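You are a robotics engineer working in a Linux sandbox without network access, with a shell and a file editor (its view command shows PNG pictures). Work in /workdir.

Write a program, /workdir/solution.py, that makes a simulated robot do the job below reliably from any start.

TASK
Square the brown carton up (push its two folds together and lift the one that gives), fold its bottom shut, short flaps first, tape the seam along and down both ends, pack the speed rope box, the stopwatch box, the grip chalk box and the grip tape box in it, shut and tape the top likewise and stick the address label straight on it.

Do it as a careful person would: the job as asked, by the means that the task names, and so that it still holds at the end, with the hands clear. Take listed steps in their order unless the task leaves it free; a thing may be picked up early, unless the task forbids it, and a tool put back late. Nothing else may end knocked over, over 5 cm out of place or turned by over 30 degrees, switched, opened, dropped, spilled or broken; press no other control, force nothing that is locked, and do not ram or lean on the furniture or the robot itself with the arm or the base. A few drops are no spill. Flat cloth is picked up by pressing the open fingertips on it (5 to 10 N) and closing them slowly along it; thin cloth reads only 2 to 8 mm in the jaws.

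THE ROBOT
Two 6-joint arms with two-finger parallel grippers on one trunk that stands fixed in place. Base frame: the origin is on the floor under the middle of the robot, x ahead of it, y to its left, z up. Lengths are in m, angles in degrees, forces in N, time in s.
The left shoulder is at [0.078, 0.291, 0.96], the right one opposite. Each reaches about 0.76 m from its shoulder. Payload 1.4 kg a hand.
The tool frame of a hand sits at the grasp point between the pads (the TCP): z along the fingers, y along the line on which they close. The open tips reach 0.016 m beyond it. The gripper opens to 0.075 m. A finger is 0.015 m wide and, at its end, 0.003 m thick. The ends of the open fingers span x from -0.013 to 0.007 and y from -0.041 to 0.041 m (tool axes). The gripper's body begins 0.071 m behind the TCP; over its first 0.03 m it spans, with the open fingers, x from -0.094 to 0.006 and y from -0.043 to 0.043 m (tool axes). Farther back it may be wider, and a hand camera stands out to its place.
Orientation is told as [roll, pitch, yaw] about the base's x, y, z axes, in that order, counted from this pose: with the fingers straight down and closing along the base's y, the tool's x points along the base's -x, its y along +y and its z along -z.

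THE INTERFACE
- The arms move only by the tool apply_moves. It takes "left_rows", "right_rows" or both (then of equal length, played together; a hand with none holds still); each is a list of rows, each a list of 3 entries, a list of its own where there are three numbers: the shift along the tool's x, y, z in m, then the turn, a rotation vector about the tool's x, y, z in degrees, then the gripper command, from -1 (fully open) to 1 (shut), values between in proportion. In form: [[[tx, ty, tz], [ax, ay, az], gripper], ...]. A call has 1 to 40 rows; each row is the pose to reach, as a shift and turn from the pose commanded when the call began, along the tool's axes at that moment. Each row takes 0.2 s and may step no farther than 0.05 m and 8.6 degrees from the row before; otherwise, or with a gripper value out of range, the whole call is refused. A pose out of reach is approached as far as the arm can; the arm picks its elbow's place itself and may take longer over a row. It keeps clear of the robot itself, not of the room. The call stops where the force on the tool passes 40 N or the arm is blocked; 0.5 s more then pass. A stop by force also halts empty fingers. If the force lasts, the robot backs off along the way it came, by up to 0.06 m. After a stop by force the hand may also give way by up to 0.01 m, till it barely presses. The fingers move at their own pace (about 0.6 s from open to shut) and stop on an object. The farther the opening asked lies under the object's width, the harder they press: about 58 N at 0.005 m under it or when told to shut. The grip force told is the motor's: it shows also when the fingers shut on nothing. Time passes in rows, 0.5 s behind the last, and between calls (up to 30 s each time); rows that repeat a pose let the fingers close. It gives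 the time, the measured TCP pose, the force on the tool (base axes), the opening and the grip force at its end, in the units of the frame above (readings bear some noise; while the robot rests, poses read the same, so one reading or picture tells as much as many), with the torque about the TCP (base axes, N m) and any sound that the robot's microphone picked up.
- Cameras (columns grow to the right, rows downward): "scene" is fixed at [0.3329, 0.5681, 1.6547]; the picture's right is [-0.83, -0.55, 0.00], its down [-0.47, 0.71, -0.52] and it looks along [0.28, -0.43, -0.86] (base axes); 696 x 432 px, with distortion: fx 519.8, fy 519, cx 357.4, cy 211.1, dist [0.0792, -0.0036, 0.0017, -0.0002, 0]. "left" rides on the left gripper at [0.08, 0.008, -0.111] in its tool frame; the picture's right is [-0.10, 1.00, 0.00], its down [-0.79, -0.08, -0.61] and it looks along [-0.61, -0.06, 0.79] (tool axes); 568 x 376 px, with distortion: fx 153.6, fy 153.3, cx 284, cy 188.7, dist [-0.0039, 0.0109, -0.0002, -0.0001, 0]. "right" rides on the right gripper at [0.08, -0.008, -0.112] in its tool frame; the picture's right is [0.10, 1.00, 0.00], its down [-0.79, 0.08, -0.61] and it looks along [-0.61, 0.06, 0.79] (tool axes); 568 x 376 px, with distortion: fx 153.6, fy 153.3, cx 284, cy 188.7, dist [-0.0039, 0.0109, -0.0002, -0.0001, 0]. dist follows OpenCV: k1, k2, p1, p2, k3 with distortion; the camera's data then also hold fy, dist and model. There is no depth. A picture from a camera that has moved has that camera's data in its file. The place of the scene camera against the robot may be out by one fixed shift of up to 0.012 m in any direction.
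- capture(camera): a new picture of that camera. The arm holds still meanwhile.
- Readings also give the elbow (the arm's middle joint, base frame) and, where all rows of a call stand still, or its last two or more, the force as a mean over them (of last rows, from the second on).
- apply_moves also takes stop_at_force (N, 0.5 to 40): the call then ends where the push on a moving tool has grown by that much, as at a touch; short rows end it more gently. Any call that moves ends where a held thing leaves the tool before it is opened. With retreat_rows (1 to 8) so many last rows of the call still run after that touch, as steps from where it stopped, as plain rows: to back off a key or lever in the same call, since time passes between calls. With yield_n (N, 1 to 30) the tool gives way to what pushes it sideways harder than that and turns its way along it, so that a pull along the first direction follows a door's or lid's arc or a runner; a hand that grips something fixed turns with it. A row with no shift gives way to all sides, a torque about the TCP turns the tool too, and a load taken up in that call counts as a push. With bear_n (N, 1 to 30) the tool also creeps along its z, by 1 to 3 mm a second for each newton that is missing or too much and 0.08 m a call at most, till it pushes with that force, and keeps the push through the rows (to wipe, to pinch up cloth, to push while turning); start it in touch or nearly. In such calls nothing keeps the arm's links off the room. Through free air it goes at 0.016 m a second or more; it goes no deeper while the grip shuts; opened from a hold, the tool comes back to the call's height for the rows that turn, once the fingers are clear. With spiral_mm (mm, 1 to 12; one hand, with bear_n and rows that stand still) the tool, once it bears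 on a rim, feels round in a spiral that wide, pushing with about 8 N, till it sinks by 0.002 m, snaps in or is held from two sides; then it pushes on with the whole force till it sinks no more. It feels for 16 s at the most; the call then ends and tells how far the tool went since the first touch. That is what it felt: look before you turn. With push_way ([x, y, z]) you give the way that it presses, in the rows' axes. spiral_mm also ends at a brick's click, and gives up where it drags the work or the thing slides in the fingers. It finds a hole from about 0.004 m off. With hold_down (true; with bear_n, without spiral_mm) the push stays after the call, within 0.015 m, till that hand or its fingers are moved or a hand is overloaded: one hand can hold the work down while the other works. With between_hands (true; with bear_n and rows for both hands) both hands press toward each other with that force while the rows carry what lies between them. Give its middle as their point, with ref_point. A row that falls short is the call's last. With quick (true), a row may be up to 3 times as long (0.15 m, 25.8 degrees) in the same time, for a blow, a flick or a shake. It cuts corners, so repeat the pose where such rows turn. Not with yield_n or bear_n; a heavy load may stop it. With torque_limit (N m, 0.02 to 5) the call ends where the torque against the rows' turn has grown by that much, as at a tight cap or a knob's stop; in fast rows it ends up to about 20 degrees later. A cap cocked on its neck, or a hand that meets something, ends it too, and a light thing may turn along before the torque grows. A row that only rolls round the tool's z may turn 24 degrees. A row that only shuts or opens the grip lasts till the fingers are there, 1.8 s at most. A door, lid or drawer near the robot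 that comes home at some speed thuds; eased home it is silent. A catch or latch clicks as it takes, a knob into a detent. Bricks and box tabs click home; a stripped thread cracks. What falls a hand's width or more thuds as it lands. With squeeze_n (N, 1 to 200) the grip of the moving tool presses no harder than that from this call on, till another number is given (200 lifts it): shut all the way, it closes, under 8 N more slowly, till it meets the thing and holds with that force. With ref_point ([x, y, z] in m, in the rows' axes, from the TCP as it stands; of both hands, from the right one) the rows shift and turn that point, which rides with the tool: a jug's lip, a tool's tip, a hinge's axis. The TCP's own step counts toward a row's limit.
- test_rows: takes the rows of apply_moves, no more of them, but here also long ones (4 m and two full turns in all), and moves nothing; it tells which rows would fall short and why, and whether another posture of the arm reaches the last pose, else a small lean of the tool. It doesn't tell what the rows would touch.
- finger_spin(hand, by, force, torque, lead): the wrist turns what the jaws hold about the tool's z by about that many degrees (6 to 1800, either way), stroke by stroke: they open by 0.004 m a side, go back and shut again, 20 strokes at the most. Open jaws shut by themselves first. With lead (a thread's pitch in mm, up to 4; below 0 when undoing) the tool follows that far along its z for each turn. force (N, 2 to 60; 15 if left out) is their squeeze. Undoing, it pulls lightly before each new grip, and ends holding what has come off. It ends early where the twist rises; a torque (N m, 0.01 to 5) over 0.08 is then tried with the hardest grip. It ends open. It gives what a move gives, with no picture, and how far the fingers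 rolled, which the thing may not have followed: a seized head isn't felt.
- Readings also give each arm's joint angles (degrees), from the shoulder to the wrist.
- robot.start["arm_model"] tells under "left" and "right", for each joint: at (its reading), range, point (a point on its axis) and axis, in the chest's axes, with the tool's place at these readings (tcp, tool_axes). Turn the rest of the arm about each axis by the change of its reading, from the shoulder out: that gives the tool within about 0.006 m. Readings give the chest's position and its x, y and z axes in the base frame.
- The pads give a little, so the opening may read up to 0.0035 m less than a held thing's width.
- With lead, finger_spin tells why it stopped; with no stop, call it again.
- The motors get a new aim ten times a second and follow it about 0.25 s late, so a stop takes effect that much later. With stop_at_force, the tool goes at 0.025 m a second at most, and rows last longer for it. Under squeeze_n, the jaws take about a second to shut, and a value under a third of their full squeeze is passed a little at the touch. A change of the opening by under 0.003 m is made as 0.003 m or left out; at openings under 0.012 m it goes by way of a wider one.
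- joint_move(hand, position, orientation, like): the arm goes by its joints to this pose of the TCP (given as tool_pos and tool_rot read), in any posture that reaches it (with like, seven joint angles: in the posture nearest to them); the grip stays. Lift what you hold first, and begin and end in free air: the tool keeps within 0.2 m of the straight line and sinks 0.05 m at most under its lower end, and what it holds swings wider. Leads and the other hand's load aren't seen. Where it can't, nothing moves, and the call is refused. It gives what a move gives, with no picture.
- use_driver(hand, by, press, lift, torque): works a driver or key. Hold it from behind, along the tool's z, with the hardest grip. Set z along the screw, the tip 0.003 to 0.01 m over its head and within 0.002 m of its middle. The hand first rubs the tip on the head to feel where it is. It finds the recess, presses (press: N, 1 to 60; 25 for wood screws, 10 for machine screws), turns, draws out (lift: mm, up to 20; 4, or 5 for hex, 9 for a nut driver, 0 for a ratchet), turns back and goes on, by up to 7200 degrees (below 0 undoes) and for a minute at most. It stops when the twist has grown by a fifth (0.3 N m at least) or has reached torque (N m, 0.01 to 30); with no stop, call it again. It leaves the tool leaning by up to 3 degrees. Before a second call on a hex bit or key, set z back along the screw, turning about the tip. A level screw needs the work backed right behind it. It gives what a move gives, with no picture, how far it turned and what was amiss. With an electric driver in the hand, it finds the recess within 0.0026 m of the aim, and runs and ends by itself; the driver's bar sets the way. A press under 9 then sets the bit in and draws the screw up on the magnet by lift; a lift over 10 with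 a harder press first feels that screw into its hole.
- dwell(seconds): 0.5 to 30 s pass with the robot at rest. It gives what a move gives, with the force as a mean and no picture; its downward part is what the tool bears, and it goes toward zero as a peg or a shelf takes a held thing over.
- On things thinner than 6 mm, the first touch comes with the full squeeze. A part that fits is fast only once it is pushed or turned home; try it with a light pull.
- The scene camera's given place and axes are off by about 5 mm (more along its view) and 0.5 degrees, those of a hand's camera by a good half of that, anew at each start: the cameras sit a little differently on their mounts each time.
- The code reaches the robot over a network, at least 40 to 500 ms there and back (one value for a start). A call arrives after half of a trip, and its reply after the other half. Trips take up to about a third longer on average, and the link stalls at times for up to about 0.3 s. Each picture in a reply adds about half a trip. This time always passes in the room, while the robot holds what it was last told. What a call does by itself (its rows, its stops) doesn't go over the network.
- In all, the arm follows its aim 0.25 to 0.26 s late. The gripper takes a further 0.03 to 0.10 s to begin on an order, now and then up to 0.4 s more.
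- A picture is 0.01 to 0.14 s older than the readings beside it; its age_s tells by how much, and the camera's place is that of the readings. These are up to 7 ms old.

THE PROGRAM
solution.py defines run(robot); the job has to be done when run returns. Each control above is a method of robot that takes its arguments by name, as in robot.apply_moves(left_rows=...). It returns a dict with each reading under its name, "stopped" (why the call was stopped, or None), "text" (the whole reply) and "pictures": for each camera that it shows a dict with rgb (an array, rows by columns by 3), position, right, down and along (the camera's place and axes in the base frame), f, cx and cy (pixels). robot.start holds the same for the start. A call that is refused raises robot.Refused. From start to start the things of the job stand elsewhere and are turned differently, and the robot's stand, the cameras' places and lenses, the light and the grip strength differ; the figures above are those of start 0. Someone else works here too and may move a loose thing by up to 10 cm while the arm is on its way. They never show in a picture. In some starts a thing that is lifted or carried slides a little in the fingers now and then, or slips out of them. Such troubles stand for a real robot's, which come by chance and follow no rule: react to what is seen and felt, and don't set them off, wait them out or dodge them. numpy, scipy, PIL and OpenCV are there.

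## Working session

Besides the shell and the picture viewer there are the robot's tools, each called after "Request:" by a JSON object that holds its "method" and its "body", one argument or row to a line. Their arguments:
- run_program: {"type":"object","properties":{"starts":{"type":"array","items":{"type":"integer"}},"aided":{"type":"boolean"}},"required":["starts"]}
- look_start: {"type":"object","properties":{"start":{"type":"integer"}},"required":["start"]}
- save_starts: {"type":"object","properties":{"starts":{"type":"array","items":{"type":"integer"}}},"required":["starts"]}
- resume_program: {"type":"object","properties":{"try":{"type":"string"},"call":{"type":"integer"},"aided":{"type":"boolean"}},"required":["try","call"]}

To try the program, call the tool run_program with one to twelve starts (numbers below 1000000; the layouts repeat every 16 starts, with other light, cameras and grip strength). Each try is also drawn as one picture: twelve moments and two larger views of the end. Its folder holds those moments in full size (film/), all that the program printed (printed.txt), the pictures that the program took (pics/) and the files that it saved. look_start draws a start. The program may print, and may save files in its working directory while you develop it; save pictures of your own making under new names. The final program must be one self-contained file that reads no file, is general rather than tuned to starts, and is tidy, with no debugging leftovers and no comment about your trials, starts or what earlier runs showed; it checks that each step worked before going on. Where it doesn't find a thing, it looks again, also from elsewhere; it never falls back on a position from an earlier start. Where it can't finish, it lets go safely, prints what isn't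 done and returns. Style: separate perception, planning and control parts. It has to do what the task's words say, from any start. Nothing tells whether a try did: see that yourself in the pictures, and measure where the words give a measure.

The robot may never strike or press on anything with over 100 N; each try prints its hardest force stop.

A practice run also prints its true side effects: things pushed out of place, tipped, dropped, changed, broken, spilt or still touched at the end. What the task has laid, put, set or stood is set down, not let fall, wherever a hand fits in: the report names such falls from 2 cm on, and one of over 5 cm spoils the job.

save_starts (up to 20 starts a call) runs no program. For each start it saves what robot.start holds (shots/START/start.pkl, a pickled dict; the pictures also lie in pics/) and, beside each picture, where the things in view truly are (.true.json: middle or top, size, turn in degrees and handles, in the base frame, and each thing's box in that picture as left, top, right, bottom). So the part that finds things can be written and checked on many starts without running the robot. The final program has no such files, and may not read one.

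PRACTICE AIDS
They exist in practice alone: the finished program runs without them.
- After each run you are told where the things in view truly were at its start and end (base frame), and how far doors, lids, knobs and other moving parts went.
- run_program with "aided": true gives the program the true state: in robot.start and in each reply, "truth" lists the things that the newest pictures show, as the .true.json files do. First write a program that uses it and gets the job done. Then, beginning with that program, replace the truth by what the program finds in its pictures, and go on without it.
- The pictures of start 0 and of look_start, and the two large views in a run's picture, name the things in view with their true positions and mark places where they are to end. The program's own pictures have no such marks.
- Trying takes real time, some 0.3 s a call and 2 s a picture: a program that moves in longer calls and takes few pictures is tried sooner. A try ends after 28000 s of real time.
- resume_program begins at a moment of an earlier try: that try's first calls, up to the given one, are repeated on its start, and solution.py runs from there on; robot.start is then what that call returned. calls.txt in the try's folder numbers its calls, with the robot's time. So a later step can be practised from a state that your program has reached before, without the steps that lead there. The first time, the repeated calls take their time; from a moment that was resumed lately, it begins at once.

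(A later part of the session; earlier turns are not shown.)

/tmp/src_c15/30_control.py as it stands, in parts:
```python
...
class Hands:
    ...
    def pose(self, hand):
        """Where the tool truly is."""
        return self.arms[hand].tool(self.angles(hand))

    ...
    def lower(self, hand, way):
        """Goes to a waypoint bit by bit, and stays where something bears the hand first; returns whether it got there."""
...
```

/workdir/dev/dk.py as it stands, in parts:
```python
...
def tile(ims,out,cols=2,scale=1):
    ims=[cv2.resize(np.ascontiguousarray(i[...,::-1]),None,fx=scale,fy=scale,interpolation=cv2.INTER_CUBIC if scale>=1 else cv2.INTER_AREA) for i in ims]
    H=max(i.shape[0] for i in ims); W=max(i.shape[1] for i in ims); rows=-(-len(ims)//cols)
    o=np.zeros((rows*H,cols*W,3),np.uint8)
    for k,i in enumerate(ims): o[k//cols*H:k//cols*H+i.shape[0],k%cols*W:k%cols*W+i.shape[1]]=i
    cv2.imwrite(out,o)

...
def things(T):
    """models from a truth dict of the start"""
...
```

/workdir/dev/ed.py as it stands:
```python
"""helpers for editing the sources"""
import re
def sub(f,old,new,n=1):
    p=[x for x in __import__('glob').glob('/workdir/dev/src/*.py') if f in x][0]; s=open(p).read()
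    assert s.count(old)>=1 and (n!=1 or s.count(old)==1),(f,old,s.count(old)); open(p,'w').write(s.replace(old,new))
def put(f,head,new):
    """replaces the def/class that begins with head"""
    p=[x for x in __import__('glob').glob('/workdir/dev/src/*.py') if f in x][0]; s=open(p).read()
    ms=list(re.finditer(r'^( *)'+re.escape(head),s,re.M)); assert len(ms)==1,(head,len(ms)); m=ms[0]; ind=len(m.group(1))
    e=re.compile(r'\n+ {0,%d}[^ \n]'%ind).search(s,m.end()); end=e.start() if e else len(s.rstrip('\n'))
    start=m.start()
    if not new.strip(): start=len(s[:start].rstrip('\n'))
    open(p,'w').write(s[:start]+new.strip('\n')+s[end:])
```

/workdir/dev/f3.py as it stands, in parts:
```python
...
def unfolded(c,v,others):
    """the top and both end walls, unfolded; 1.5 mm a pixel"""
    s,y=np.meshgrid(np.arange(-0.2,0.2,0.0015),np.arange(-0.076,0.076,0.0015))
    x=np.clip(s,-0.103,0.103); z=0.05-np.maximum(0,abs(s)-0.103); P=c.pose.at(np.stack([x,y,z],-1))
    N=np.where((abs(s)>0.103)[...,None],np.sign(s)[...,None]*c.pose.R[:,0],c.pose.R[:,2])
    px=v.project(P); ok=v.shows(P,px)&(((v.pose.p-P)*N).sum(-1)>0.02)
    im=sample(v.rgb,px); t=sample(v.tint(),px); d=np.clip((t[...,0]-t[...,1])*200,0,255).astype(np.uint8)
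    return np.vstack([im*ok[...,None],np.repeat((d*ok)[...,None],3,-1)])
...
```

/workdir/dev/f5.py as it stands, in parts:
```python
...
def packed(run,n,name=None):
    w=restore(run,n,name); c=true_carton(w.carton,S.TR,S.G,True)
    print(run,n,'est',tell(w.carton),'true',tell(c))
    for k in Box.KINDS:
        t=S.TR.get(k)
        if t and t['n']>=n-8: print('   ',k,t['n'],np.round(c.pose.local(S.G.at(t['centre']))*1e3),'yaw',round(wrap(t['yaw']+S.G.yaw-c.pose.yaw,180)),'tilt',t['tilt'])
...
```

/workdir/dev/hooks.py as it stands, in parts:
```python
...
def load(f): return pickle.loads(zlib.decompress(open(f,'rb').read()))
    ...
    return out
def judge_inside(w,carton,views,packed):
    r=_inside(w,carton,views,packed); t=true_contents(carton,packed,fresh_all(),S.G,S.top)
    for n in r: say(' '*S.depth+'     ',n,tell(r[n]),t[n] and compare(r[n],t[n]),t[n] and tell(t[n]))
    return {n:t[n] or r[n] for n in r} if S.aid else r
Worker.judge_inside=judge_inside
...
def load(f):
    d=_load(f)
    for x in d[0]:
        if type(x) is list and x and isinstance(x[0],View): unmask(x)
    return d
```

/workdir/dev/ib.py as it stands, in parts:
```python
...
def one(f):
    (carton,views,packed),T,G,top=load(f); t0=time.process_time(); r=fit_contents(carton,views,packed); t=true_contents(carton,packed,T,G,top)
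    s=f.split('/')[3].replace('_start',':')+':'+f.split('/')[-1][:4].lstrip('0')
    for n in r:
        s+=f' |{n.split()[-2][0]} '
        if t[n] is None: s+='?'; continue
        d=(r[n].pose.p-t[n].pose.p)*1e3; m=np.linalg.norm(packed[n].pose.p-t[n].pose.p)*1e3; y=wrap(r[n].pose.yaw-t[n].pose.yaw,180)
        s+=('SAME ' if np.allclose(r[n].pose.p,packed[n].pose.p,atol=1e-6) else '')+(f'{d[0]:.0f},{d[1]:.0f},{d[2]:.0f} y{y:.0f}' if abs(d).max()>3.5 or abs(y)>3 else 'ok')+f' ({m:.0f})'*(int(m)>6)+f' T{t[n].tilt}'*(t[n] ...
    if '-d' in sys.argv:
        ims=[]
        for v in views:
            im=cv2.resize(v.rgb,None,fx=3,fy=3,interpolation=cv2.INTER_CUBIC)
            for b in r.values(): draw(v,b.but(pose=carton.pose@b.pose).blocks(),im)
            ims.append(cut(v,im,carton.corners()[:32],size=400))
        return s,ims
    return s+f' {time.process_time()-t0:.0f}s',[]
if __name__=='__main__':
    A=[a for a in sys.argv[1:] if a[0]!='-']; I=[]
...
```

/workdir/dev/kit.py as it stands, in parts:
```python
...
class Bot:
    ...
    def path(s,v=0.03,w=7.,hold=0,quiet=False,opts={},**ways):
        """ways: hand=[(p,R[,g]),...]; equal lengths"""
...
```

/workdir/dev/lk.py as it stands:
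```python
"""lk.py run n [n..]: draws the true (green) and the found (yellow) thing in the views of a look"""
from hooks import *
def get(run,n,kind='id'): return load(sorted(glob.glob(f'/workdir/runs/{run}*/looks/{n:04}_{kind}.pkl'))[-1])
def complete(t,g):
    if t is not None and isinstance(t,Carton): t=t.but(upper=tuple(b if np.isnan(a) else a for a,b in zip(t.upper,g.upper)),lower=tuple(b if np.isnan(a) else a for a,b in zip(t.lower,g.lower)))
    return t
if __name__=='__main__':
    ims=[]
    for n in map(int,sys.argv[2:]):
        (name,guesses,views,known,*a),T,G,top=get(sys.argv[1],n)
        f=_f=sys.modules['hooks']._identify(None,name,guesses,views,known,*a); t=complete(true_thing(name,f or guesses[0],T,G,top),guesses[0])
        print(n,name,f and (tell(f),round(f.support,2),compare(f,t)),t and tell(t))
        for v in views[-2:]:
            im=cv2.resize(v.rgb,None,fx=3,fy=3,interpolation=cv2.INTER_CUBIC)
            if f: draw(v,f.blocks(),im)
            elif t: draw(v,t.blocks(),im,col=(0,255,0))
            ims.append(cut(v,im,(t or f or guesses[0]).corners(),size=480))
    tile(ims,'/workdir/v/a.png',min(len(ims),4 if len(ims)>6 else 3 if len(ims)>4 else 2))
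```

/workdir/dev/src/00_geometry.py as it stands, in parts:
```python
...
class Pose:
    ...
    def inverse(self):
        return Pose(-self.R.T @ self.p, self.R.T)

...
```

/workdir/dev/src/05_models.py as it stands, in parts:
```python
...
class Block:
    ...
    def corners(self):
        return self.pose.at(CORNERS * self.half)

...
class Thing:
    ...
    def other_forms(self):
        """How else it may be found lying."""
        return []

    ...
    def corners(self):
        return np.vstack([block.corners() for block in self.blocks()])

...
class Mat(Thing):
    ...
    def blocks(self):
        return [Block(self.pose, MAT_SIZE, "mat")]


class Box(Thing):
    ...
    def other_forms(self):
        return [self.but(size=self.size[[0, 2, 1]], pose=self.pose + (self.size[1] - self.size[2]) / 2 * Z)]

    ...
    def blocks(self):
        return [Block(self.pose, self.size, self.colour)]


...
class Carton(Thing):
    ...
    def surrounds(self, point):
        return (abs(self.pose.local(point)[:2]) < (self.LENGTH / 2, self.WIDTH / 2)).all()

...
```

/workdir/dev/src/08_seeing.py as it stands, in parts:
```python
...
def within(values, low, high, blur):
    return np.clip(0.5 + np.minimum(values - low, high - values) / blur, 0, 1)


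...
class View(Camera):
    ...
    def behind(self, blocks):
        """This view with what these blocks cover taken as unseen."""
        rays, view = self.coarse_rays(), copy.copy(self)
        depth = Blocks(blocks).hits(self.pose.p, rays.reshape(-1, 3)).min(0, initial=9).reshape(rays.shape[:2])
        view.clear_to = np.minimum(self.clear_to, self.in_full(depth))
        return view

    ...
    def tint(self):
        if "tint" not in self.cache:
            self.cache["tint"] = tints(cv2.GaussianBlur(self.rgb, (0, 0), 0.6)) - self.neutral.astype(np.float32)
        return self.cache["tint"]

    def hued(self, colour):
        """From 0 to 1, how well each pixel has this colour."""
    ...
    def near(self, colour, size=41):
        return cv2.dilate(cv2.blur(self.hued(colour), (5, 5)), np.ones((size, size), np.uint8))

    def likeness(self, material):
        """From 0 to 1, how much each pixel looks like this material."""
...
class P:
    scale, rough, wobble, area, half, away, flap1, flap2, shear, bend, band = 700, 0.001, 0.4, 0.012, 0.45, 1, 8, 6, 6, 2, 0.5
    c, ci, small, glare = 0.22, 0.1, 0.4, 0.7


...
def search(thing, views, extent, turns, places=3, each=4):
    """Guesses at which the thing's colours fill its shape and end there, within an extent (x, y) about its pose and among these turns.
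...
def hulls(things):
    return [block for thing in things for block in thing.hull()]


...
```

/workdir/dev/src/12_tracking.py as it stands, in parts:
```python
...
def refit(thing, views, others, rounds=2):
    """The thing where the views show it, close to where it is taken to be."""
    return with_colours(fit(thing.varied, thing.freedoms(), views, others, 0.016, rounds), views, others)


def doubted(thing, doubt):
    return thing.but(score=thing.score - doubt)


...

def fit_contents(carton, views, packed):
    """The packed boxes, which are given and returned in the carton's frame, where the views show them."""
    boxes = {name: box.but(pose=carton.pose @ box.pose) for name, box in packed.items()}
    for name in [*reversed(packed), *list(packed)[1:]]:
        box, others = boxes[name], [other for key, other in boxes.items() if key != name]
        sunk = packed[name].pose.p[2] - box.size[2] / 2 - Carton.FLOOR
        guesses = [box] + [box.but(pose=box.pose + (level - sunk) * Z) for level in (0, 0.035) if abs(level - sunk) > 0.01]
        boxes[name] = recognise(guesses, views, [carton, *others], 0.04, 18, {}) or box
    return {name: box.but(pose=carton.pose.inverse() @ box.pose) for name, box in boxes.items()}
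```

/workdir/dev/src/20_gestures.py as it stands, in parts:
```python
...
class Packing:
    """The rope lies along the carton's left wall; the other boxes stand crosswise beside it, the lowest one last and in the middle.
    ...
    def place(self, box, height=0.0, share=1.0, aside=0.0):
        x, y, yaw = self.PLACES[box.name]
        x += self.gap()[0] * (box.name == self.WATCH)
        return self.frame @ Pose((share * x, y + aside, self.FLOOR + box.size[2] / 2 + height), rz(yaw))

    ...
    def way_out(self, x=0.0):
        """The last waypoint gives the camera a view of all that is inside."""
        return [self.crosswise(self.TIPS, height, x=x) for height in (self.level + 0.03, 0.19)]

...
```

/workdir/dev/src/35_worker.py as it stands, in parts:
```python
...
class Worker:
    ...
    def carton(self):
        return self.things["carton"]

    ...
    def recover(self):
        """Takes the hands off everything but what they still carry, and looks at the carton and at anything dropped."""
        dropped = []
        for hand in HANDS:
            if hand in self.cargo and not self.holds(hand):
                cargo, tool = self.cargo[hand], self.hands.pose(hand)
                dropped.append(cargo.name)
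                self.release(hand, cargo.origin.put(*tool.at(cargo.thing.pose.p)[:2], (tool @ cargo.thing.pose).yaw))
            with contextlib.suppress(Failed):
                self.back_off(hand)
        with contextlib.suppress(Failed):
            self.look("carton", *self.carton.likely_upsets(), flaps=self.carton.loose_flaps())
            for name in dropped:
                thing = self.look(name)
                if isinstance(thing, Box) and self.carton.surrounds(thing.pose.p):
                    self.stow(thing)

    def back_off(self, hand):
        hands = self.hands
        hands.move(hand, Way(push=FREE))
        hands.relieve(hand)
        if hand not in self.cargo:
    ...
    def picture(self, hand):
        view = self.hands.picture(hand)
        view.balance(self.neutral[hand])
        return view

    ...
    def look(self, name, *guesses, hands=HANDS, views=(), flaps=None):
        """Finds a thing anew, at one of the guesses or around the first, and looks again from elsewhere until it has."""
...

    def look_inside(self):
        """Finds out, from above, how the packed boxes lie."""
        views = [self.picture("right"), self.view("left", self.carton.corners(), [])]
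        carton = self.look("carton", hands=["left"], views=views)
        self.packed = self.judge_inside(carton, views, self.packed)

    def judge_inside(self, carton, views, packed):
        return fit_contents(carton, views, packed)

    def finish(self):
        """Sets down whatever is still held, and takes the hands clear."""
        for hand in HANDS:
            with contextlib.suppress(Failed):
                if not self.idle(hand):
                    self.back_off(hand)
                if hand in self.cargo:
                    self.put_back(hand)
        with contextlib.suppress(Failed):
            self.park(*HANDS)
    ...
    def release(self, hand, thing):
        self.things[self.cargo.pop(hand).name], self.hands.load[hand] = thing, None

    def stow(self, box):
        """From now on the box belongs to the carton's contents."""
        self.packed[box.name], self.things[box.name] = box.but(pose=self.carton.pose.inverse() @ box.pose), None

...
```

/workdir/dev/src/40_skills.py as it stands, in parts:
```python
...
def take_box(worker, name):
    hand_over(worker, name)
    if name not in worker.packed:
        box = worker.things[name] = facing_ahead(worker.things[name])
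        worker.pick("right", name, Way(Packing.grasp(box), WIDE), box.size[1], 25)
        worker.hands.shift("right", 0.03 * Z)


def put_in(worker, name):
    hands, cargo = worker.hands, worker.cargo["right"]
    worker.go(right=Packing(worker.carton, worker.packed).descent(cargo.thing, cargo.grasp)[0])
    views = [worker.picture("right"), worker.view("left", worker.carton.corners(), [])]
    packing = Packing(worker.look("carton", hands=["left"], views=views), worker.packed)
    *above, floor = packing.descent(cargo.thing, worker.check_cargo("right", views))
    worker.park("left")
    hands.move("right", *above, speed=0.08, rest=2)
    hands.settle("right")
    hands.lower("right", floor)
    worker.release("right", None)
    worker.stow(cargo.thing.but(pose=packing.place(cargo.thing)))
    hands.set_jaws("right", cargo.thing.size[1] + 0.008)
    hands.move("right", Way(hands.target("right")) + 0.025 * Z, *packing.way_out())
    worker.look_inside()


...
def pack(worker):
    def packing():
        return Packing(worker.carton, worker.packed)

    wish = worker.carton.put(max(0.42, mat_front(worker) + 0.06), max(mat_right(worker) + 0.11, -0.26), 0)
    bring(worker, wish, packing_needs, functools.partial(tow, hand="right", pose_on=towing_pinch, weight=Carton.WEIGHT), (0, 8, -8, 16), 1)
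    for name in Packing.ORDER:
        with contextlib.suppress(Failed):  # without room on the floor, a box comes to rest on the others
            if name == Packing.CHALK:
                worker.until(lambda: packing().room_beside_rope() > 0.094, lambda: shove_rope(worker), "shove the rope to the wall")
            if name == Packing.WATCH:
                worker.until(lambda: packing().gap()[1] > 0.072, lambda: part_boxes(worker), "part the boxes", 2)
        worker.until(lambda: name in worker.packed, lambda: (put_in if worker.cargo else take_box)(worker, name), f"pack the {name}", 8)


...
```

View /workdir/v/a.png

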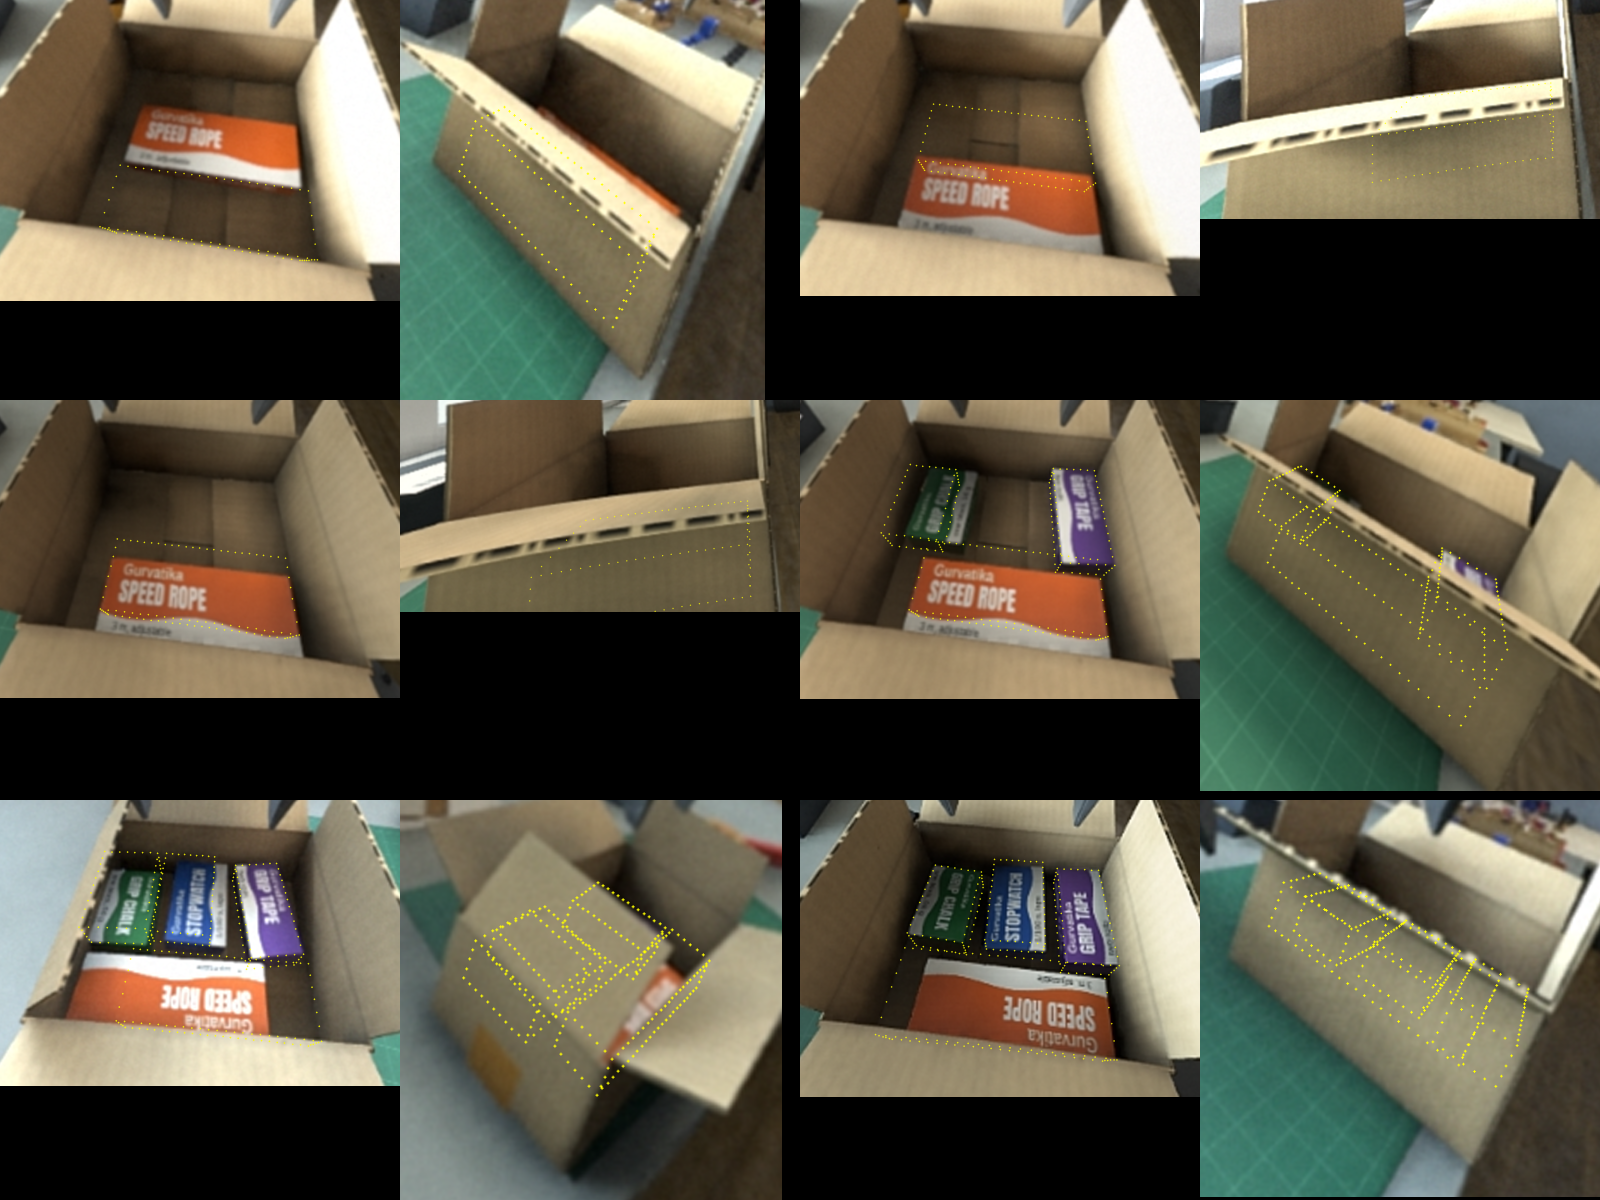

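```bash
cd /workdir/dev; export OMP_NUM_THREADS=1 OPENBLAS_NUM_THREADS=1; cat > /tmp/e.py <<'E'
import sys; sys.path.insert(0,'/workdir/dev')
from ed import *
put('12','def fit_contents','''def looking_in(view):
    """A view into the carton: there the card is as deep a brown as a faded orange, and all that is pale belongs to a box."""
    view, (red, blue, brightness) = copy.copy(view), np.moveaxis(view.tint(), -1, 0)
    view.cache = {**view.cache, ("hued", "orange"): view.hued("orange") * within(red, P.red, 9, 0.1)}
    pale = within(np.hypot(red, blue), -1, P.pale, 0.08) * within(brightness, -1.4, 9, 0.25)
    for colour in PRINTED:
        view.cache[colour] = np.maximum(view.likeness(colour), P.band * pale * view.near(colour, P.near))
    return view


def fit_contents(carton, view, packed):
    """The packed boxes, which are given and returned in the carton's frame, where a view from above shows them."""
    view, boxes = looking_in(view), {name: box.but(pose=carton.pose @ box.pose) for name, box in packed.items()}
    within_walls = view.behind(carton.blocks())
    for name in [*reversed(packed), *list(packed)[1:]]:
        others = hulls([carton] + [box for other, box in boxes.items() if other != name])
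        guesses = [boxes[name]] + next(search(boxes[name], [within_walls], (0.05, 0.05), np.arange(-18, 19, 6), each=3))
        boxes[name] = max((refit(guess, [view], others) for guess in guesses), key=by_score)
    return {name: box.but(pose=carton.pose.inverse() @ box.pose) for name, box in boxes.items()}
''')
sub('08','    c, ci, small, glare =','    red, pale, band, near = 0.5, 0.25, 0.9, 41\n    c, ci, small, glare =')
sub('35','return fit_contents(carton, views, packed)','return fit_contents(carton, views[0], packed)')
E
python /tmp/e.py; sed -i 's/r=fit_contents(carton,views,packed)/r=fit_contents(carton,views[0],packed)/; s/for v in views:/for v in views[:1]:/; s/^if __name__/for _a in sys.argv[1:]:\n    if _a.startswith("P."): exec(_a,sol.__dict__)\nif __name__/; s/if a\[0\]!=.-.\]/if a[0] not in "-P"]/' ib.py;  sed -i "s/+f' T{t\[n\].tilt}'\*(t\[n\].tilt>4)/+f' T{t[n].tilt}'*(4<t[n].tilt<175)+f' f{r[n].filled:.2f}'*int(r[n].filled<0.6)/" ib.py; python ib.py '103*'
```

```text
103:11:500 |r ok 0s
103:11:512 |r ok (44) 0s
103:11:599 |r ok |c ok f0.36 0s
103:11:686 |r ok |c ok f0.36 |t ok 0s
103:11:698 |r ok |c ok (30) f0.45 |t ok (31) 0s
103:11:744 |r ok |c ok f0.44 |t ok |s 3,-4,1 y0 0s
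103:12:381 |r ok 0s
103:12:393 |r ok (44) 0s
103:12:428 |r ok |c 4,-9,0 y1 0s
103:12:551 |r 1,-4,0 y-1 (33) |c 5,-12,-0 y3 (38) |t ok 0s
103:12:565 |r 1,-5,-0 y-1 |c ok |t ok (25) 0s
103:12:603 |r -0,-6,0 y0 |c 5,-2,-0 y-0 |t ok |s -1,-7,1 y-1 0s
103:14:537 |r ok 0s
103:14:548 |r ok (43) 0s
103:14:585 |r ok |c 2,-7,0 y-1 0s
103:14:654 |r ok |c ok |t ok 0s
103:14:668 |r ok |c ok (33) |t ok (29) 0s
103:14:724 |r ok |c ok |t ok |s 1,-6,0 y0 0s
103:15:427 |r ok 0s
103:15:439 |r ok (42) 0s
103:15:475 |r ok |c ok 0s
103:15:512 |r ok |c ok |t ok 0s
103:15:525 |r ok |c ok (27) |t 3,-7,-0 y1 (35) 0s
103:15:560 |r ok |c ok |t ok |s ok T5 0s
103:4:490 |r ok 0s
103:4:502 |r ok (43) 0s
103:4:565 |r ok |c ok 0s
103:4:600 |r ok |c ok |t 2,-8,-0 y-0 0s
103:4:613 |r ok |c 3,-7,0 y-1 (27) f0.54 |t 1,-5,-0 y0 (35) 0s
103:4:649 |r ok |c ok f0.54 |t 1,-8,0 y0 |s 2,-6,1 y0 0s
```

```bash
cd /workdir/dev; export OMP_NUM_THREADS=1 OPENBLAS_NUM_THREADS=1; grep -n "def lower" -A14 src/30_control.py; sed -n 112,170p src/40_skills.py
```

```text
221:    def lower(self, hand, way):
222-        """Goes to a waypoint bit by bit, and stays where something bears the hand first; returns whether it got there."""
223-        start, goal = self.target(hand), way.pose_for(self.arms[hand])
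224-        for share in np.linspace(0, 1, 2 + int(start.gap(goal)[0] / 0.011))[1:]:
225-            self.move(hand, start.blend(goal, share), speed=0.04, rest=2)
226-            if self.lag(hand)[2] < -0.007 and self.relieve(hand):
227-                return False
228-        return True
229-
230-    def set_jaws(self, hand, *openings):
231-        self.move(hand, *[Way(jaws=opening) for opening in openings], rest=3)
232-
233-    def grip(self, hand, squeeze):
234-        """Shuts the jaws with this force and returns the opening at which they stopped."""
235-        self.move(hand, Way(jaws=SHUT), rest=6, options={"squeeze_n": squeeze})

# =====================================================================================
# The job: moving the boxes about
# =====================================================================================

def box_at(worker, name, x, y, yaw):
    box = worker.things[name]
    return box.but(pose=Pose((x, y, MAT + box.size[2] / 2), rz(yaw)))


def drag_box(worker, name, spot):
    """Draws a box that cannot be gripped where it lies toward a spot, with a fingertip on its top."""
    hands, box, plan = worker.hands, worker.things[name], worker.planner.drag(name, spot)
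    if not plan:
        raise Failed(f"the {name} is out of reach")
    hand, touch, goal = plan
    back, shift = 0.04 * Z - 0.04 * (box.pose @ touch).R[:, 2], goal.pose.p - box.pose.p
    worker.go(**{hand: Way(box.pose @ touch, SHUT) + back})
    touch = Way(worker.confirm(name, hand).pose @ touch, SHUT)
    hands.move(hand, touch + 0.01 * Z, touch.pushing(-4 * Z), speed=0.05, rest=2)
    hands.move(hand, Way(push=2.5 * unit(shift) - 4 * Z), touch.pose + shift, Way(push=FREE), speed=0.03)
    hands.move(hand, touch + (shift + 0.015 * Z), touch + (shift + back))
    worker.look(name, goal, box, hands=[hand])


def ferry(worker, name, spot):
    """Moves a box to this spot if one grasp will do for it, and else nearer."""
    planner, box = worker.planner, worker.things[name]
    holds = planner.box_holds(name)
    if not holds:
        return drag_box(worker, name, spot)

    def needs(hand, grasp):
        return lambda there: ([there], [{hand: Way(there.pose @ grasp.pose, grasp.jaws)}])

    def nearer(hand):
        grasp = next(grasp for _, holder, grasp in holds if holder == hand)
        x, y, _ = box.pose.blend(spot.pose, min(1, 0.24 / (box.pose.gap(spot.pose)[0] + 0.001))).p
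        return hand, grasp, planner.station(name, box_at(worker, name, x, y, box.pose.yaw), needs(hand, grasp), (0, -20, 20, -40, 40), 0.18)

    for _, hand, grasp in holds:
        goal = max((spot, spot.varied(0, 0, 180)), key=lambda there: planner.merit(name, there, needs(hand, grasp)))
        if abs(grasp.pose.R[1, 1]) > 0.999 and planner.merit(name, goal, needs(hand, grasp)) > 0.4:
            break
    else:
        hand, grasp, goal = min(map(nearer, sorted({hand for _, hand, _ in holds})), key=lambda move: move[2].pose.gap(spot.pose)[0])
    worker.pick(hand, name, grasp, box.size[1], 25)
    worker.carry(hand, goal, grasp.jaws)
    worker.look(name, hands=[hand], views=[worker.picture(hand)])


def shift_box(worker, name, spot, will_do, tries):
    """Ferries a box toward spot() until will_do(box)."""
    def done():
        return name in worker.packed or worker.things[name] and will_do(worker.things[name])

    worker.until(done, lambda: worker.put_back(*worker.cargo) if worker.cargo else ferry(worker, name, spot()), f"move the {name}", tries)
```

```bash
cd /workdir/dev; export OMP_NUM_THREADS=1 OPENBLAS_NUM_THREADS=1; cat > /tmp/e.py <<'E'
import sys; sys.path.insert(0,'/workdir/dev')
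from ed import *
put('12','def fit_contents','''def fit_contents(carton, view, packed):
    """The packed boxes, which are given and returned in the carton's frame, where a view from above shows them."""
    view, boxes = looking_in(view), {name: box.but(pose=carton.pose @ box.pose) for name, box in packed.items()}
    within_walls, turns = view.behind(carton.blocks()), np.arange(-36, 37, 6)
    for name in [*reversed(packed), *list(packed)[1:]]:
        box, others = boxes[name], hulls([carton] + [box for other, box in boxes.items() if other != name])
        fits = [refit(box, [view], others)]
        for k, form in enumerate([box] + box.other_forms()):
            fits += [doubted(refit(guess, [view], others), 1 + 5 * k) for guess in next(search(form, [within_walls], (0.05, 0.05), turns, each=3))]
        boxes[name] = max(fits, key=by_score)
    return {name: box.but(pose=carton.pose.inverse() @ box.pose) for name, box in boxes.items()}
''')
put('35','def look_inside','''    def look_inside(self):
        """Finds out, from above, how the packed boxes lie, and whether the last one is among them."""
        views = [self.view("right", *NOWHERE), self.view("left", self.carton.corners(), [])]
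''') if 0 else None
put('35','def look_inside','''    def look_inside(self):
        """Finds out, from above, how the packed boxes lie; looks elsewhere for the last one if it is not among them."""
        self.go(right=Packing(self.carton).way_out()[-1])
        views = [self.picture("right"), self.view("left", self.carton.corners(), [])]
        carton = self.look("carton", hands=["left"], views=views)
        self.packed = self.judge_inside(carton, views[0], self.packed)
        name, box = [*self.packed.items()][-1]
        if box.filled < 0.15:
            del self.packed[name]
            self.find_dropped(name, self.first_seen[name].put(*carton.pose.at(box.pose.p)[:2], box.pose.yaw))

    def find_dropped(self, name, guess):
        """Looks for a thing that has got loose; a box that lies in the carton counts as packed."""
        with contextlib.suppress(Failed):
            self.look(name, guess)
        if isinstance(guess, Box) and self.carton.surrounds(self.things[name].pose.p):
            self.stow(self.things[name])
''')
sub('35','''    def judge_inside(self, carton, views, packed):
        return fit_contents(carton, views[0], packed)''','''    def judge_inside(self, carton, view, packed):
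        return fit_contents(carton, view, packed)''')
sub('35','''            for name in dropped:
                thing = self.look(name)
                if isinstance(thing, Box) and self.carton.surrounds(thing.pose.p):
                    self.stow(thing)
''','''        for name in dropped:
            thing = self.things[name]
            if isinstance(thing, Box) and self.carton.surrounds(thing.pose.p) and min(self.carton.lower) > 80:
                self.stow(thing.but(pose=thing.pose + 0.008 * Z))
                with contextlib.suppress(Failed):
                    self.look_inside()
            else:
                self.find_dropped(name, thing)
''')
sub('40','def put_in(worker, name):','def put_in(worker):')
sub('40','''    hands.lower("right", floor)
    worker.release("right", None)
    worker.stow(cargo.thing.but(pose=packing.place(cargo.thing)))
''','''    hands.lower("right", floor)
    worker.release("right", None)
    on_others = hands.pose("right").p[2] > floor.pose.p[2] + 0.015
    worker.stow(cargo.thing.but(pose=packing.place(cargo.thing, 0.035 * on_others)))
''')
sub('40','lambda: (put_in if worker.cargo else take_box)(worker, name), f"pack','lambda: put_in(worker) if worker.cargo else take_box(worker, name), f"pack')
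E
python /tmp/e.py; sed -i 's/^def judge_inside(w,carton,views,packed):/def judge_inside(w,carton,view,packed):/; s/r=_inside(w,carton,views,packed)/r=_inside(w,carton,view,packed)/; s/return {n:t\[n\] or r\[n\] for n in r} if S.aid/return {n:t[n].but(filled=1) if t[n] else r[n] for n in r} if S.aid/' hooks.py
sed -i 's/(carton,views,packed),T,G,top=load(f);/(carton,views,packed),T,G,top=load(f); views=views if type(views) is list else [views];/' ib.py
python ib.py '103*' | grep -v "^[0-9:]* \(|. ok \(([0-9]*) \)\?\)*.s$"; cat f4.py; grep -n "lower" src/40_skills.py
```

```text
103:11:599 |r ok |c ok f0.36 0s
103:11:686 |r ok |c ok f0.36 |t ok 0s
103:11:698 |r ok |c ok (30) f0.45 |t ok (31) 0s
103:11:744 |r ok |c ok f0.44 |t ok |s 3,-4,1 y0 1s
103:12:551 |r 1,-4,0 y-1 (33) |c 5,-12,-0 y3 (38) |t ok 0s
103:12:603 |r ok |c 5,-2,-0 y-0 |t ok |s -1,-7,1 y-1 1s
103:14:585 |r ok |c 2,-7,0 y-1 0s
103:14:724 |r ok |c ok |t ok |s 1,-6,0 y0 1s
103:15:560 |r ok |c ok |t ok |s ok T5 1s
103:4:600 |r ok |c ok |t 2,-8,-0 y-0 0s
103:4:613 |r ok |c 3,-7,0 y-1 (27) f0.54 |t ok (35) 0s
103:4:649 |r ok |c ok f0.54 |t 1,-8,0 y0 |s 2,-6,1 y0 1s
from f3 import *
ims=[]
for a in sys.argv[1:]:
    run,n=a.split(':'); (c,views,hiding),T,G,top=get(run,int(n),'judge_tape')
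    u=[unfolded(c,v,hiding)[:102] for v in views]
    im=np.vstack(u)
    for k in (-0.153,-0.103,0.103,0.153): cv2.line(im,(int((k+.2)/.0015),0),(int((k+.2)/.0015),8),(255,255,0),1); cv2.line(im,(int((k+.2)/.0015),102),(int((k+.2)/.0015),110),(255,255,0),1)
    ims.append(im)
tile(ims,'/workdir/v/a.png',3,1.6)
650:    return Carton(carton.pose @ Pose(FREE, ry(180)), 180 - carton.shear, lower=(90,) * 4)
739:    hands.lower("right", floor)
768:    if packing.gap()[1] > 0.01 and hands.lower("right", between):
```

```bash
cd /workdir/dev; export OMP_NUM_THREADS=1 OPENBLAS_NUM_THREADS=1; cat f3.py | head -30; sed -n 556,646p src/40_skills.py; ls ../runs/10[0-3]*/looks/*judge_tape.pkl | sed 's/.*runs.//; s/_start/:/; s/.looks.0*/:/; s/_judge.*//' | tr '\n' ' '
```

```text
from lk import *
def unfolded(c,v,others):
    """the top and both end walls, unfolded; 1.5 mm a pixel"""
    s,y=np.meshgrid(np.arange(-0.2,0.2,0.0015),np.arange(-0.076,0.076,0.0015))
    x=np.clip(s,-0.103,0.103); z=0.05-np.maximum(0,abs(s)-0.103); P=c.pose.at(np.stack([x,y,z],-1))
    N=np.where((abs(s)>0.103)[...,None],np.sign(s)[...,None]*c.pose.R[:,0],c.pose.R[:,2])
    px=v.project(P); ok=v.shows(P,px)&(((v.pose.p-P)*N).sum(-1)>0.02)
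    im=sample(v.rgb,px); t=sample(v.tint(),px); d=np.clip((t[...,0]-t[...,1])*200,0,255).astype(np.uint8)
    return np.vstack([im*ok[...,None],np.repeat((d*ok)[...,None],3,-1)])
if __name__=='__main__':
    ims=[]
    for a in sys.argv[1:]:
        run,n=a.split(':'); (name,guesses,views,known,*_),T,G,top=get(run,int(n))
        t=true_thing(name,guesses[0],T,G,top) or guesses[0]; t=fit(guesses[0].put(*t.pose.p[:2],t.pose.yaw).varied,(.003,.003,2),views)
        ims+=[unfolded(t,v,known) for v in views]
    tile(ims,'/workdir/v/a.png',4,1.3)


def bring_flaps_together(worker):
    """Flaps that stand too far apart for the left hand's span are brought down one after the other."""
    hands, carton = worker.hands, worker.carton
    start, push = carton.upper[1] - 3, long_flap_pushes(carton)["right"]
    turn_long_flap(worker, 3)
    worker.go(right=push.way(57, gap=0.05))
    take_over_flap(worker, push)
    worker.things["carton"] = carton.folded({3: 90})
    worker.go(left=astride(carton, start, True) + (0.04 * Z + 0.01 * carton.pose.R[:, 1]))
    hands.move("left", astride(carton, start, True) + 0.008 * carton.pose.R[:, 1], speed=0.05)
    hands.move("left", *[astride(carton, angle, True, 7.0 * (angle - start) / (90 - start)) for angle in np.linspace(start, 90, 8)],
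               speed=0.04, rest=2)
    hands.follow(left=[Way(push=holding_down(carton))], right=[Way(push=FREE)], rest=2)
    hands.move("right", push.way(90, gap=0.05) + 0.03 * Z, speed=0.08)


def press_flaps_together(worker):
    hands, carton = worker.hands, worker.carton
    start = min(np.mean(carton.upper[1::2]), 80) - 3
    worker.go(left=astride(carton, start) + 0.04 * Z)
    hands.move("left", astride(carton, start) + 0.005 * Z, speed=0.05)
    stages = ((45, 0.15), (55, 0.3), (65, 0.55), (75, 0.75), (85, 0.9), (90, 1))
    hands.move("left", *[astride(carton, max(angle, start)).pushing(share * holding_down(carton)) for angle, share in stages],
               speed=0.04, rest=3)


def hold_flaps_shut(worker):
    (press_flaps_together if min(worker.carton.upper[1::2]) > 40 else bring_flaps_together)(worker)
    if worker.hands.lag("left")[2] < -0.012:
        raise Failed("the long flaps did not go down")
    worker.look("carton", worker.carton.folded(SHUT_FLAPS))


def run_gun_along(worker):
    """The tape rips as it unrolls, about once in 27 mm, and snaps when it is cut. Returns whether it was laid in one piece."""
    hands, carton = worker.hands, worker.carton

    def play(force, *stages):
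        hands.heard.clear()
        for rows in stages:
            hands.together(*taping.moments(rows, Way(push=force)), speed=0.04, rest=2)
        return [sound for sound in hands.heard if sound in ("rip", "snap")]

    worker.go(right=Taping(carton, worker.cargo["right"].grasp).way(*Taping.APPROACH[0]))
    taping = Taping(carton, worker.check_cargo("right", [worker.picture(hand) for hand in HANDS]))
    if play(holding_down(carton), Taping.APPROACH, *[[row] for row in Taping.FIRST_WALL[:-3]], Taping.FIRST_WALL[-3:])[-1:] != ["rip"]:
        raise Failed("the tape did not stick")
    sounds = play(holding_down(carton), Taping.FIRST_HALF)
    over, beside = hands.target("left"), steadying(carton)
    hands.move("left", Way(push=FREE), over + carton.pose.R @ (-0.015, 0, 0.02), Way(over + carton.pose.R @ (-0.028, 0.05, 0.025), SHUT),
               beside + 0.025 * Z, speed=0.08)
    hands.move("left", beside.pushing(FREE), beside, speed=0.05, rest=2)
    sounds += play(beside.push, Taping.SECOND_HALF, Taping.LAST_WALL[:3], Taping.LAST_WALL[3:])
    for row in Taping.CUT:
        if "snap" in play(beside.push, [row]):
            break
    play(beside.push, Taping.leaving(row[2]))
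    hands.move("left", Way(push=FREE), beside + 0.06 * Z)
    return sounds[:8] == ["rip"] * 8


def tape_seam(worker):
    taped = []

    def act():
        if "right" in worker.cargo:
            put_gun(worker, worker.cargo["right"].origin)
        bring(worker, sealing_place(worker), taping_needs, slide_by_the_sides, (0, -5, 5, -10, 10), -0.4)
        lay_gun_ready(worker)
        worker.park("right")
        hold_flaps_shut(worker)
        take_gun(worker, GUN_TAPING_GRASP)
        worker.hands.shift("right", 0.06 * Z, rest=2)
        in_one_piece = run_gun_along(worker)
        worker.park("left")
        put_gun(worker, worker.cargo["right"].origin)
        taped.append(worker.sees_tape() and in_one_piece)

    worker.until(lambda: any(taped), act, "tape the seam")
    worker.things["carton"] = worker.carton.folded(SHUT_FLAPS).but(taped=True)


def return_gun(worker):
    shift_gun(worker, worker.first_seen["tape gun"], "put the tape gun back")


# =====================================================================================
# The job: turning the carton over and packing it
# =====================================================================================
102:10:263 102:2:265 102:4:393 102:5:261 102:5:562 102:6:281 102:7:292 102:7:716 102:9:269 103:11:308 103:11:354 103:11:403 103:11:892 103:11:939 103:12:285 103:14:343 103:14:392 103:14:438 103:14:855 103:15:282 103:15:329 103:15:692 103:15:740 103:4:392 103:4:780 
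```

```bash
cd /workdir/dev; export OMP_NUM_THREADS=1 OPENBLAS_NUM_THREADS=1; cat > f4.py <<'E'
from f3 import *
ims=[]
for a in sys.argv[1:]:
    r,k,n=a.split(':'); (c,views,hiding),T,G,top=load(f'/workdir/runs/{r}_start{k}/looks/{int(n):04}_judge_tape.pkl')
    u=[unfolded(c,v,hiding)[:102] for v in views]
    im=np.hstack([u[1][:,:205],u[0][:,205:]])
    for k in (-0.153,-0.103,0.103,0.153): cv2.line(im,(int((k+.2)/.0015),0),(int((k+.2)/.0015),8),(255,255,0),1)
    cv2.putText(im,a,(40,98),0,0.35,(255,255,255)); ims.append(im)
tile(ims,'/workdir/v/a.png',4,1.5)
E
python f4.py 102:10:263 102:2:265 102:4:393 102:5:261 102:5:562 102:6:281 102:7:292 102:7:716 102:9:269 103:11:308 103:11:354 103:11:403 103:11:892 103:11:939 103:12:285 103:14:343 103:14:392 103:14:438 103:14:855 103:15:282 103:15:329 103:15:692 103:15:740 103:4:392 103:4:780
```

```text
(no output)
```

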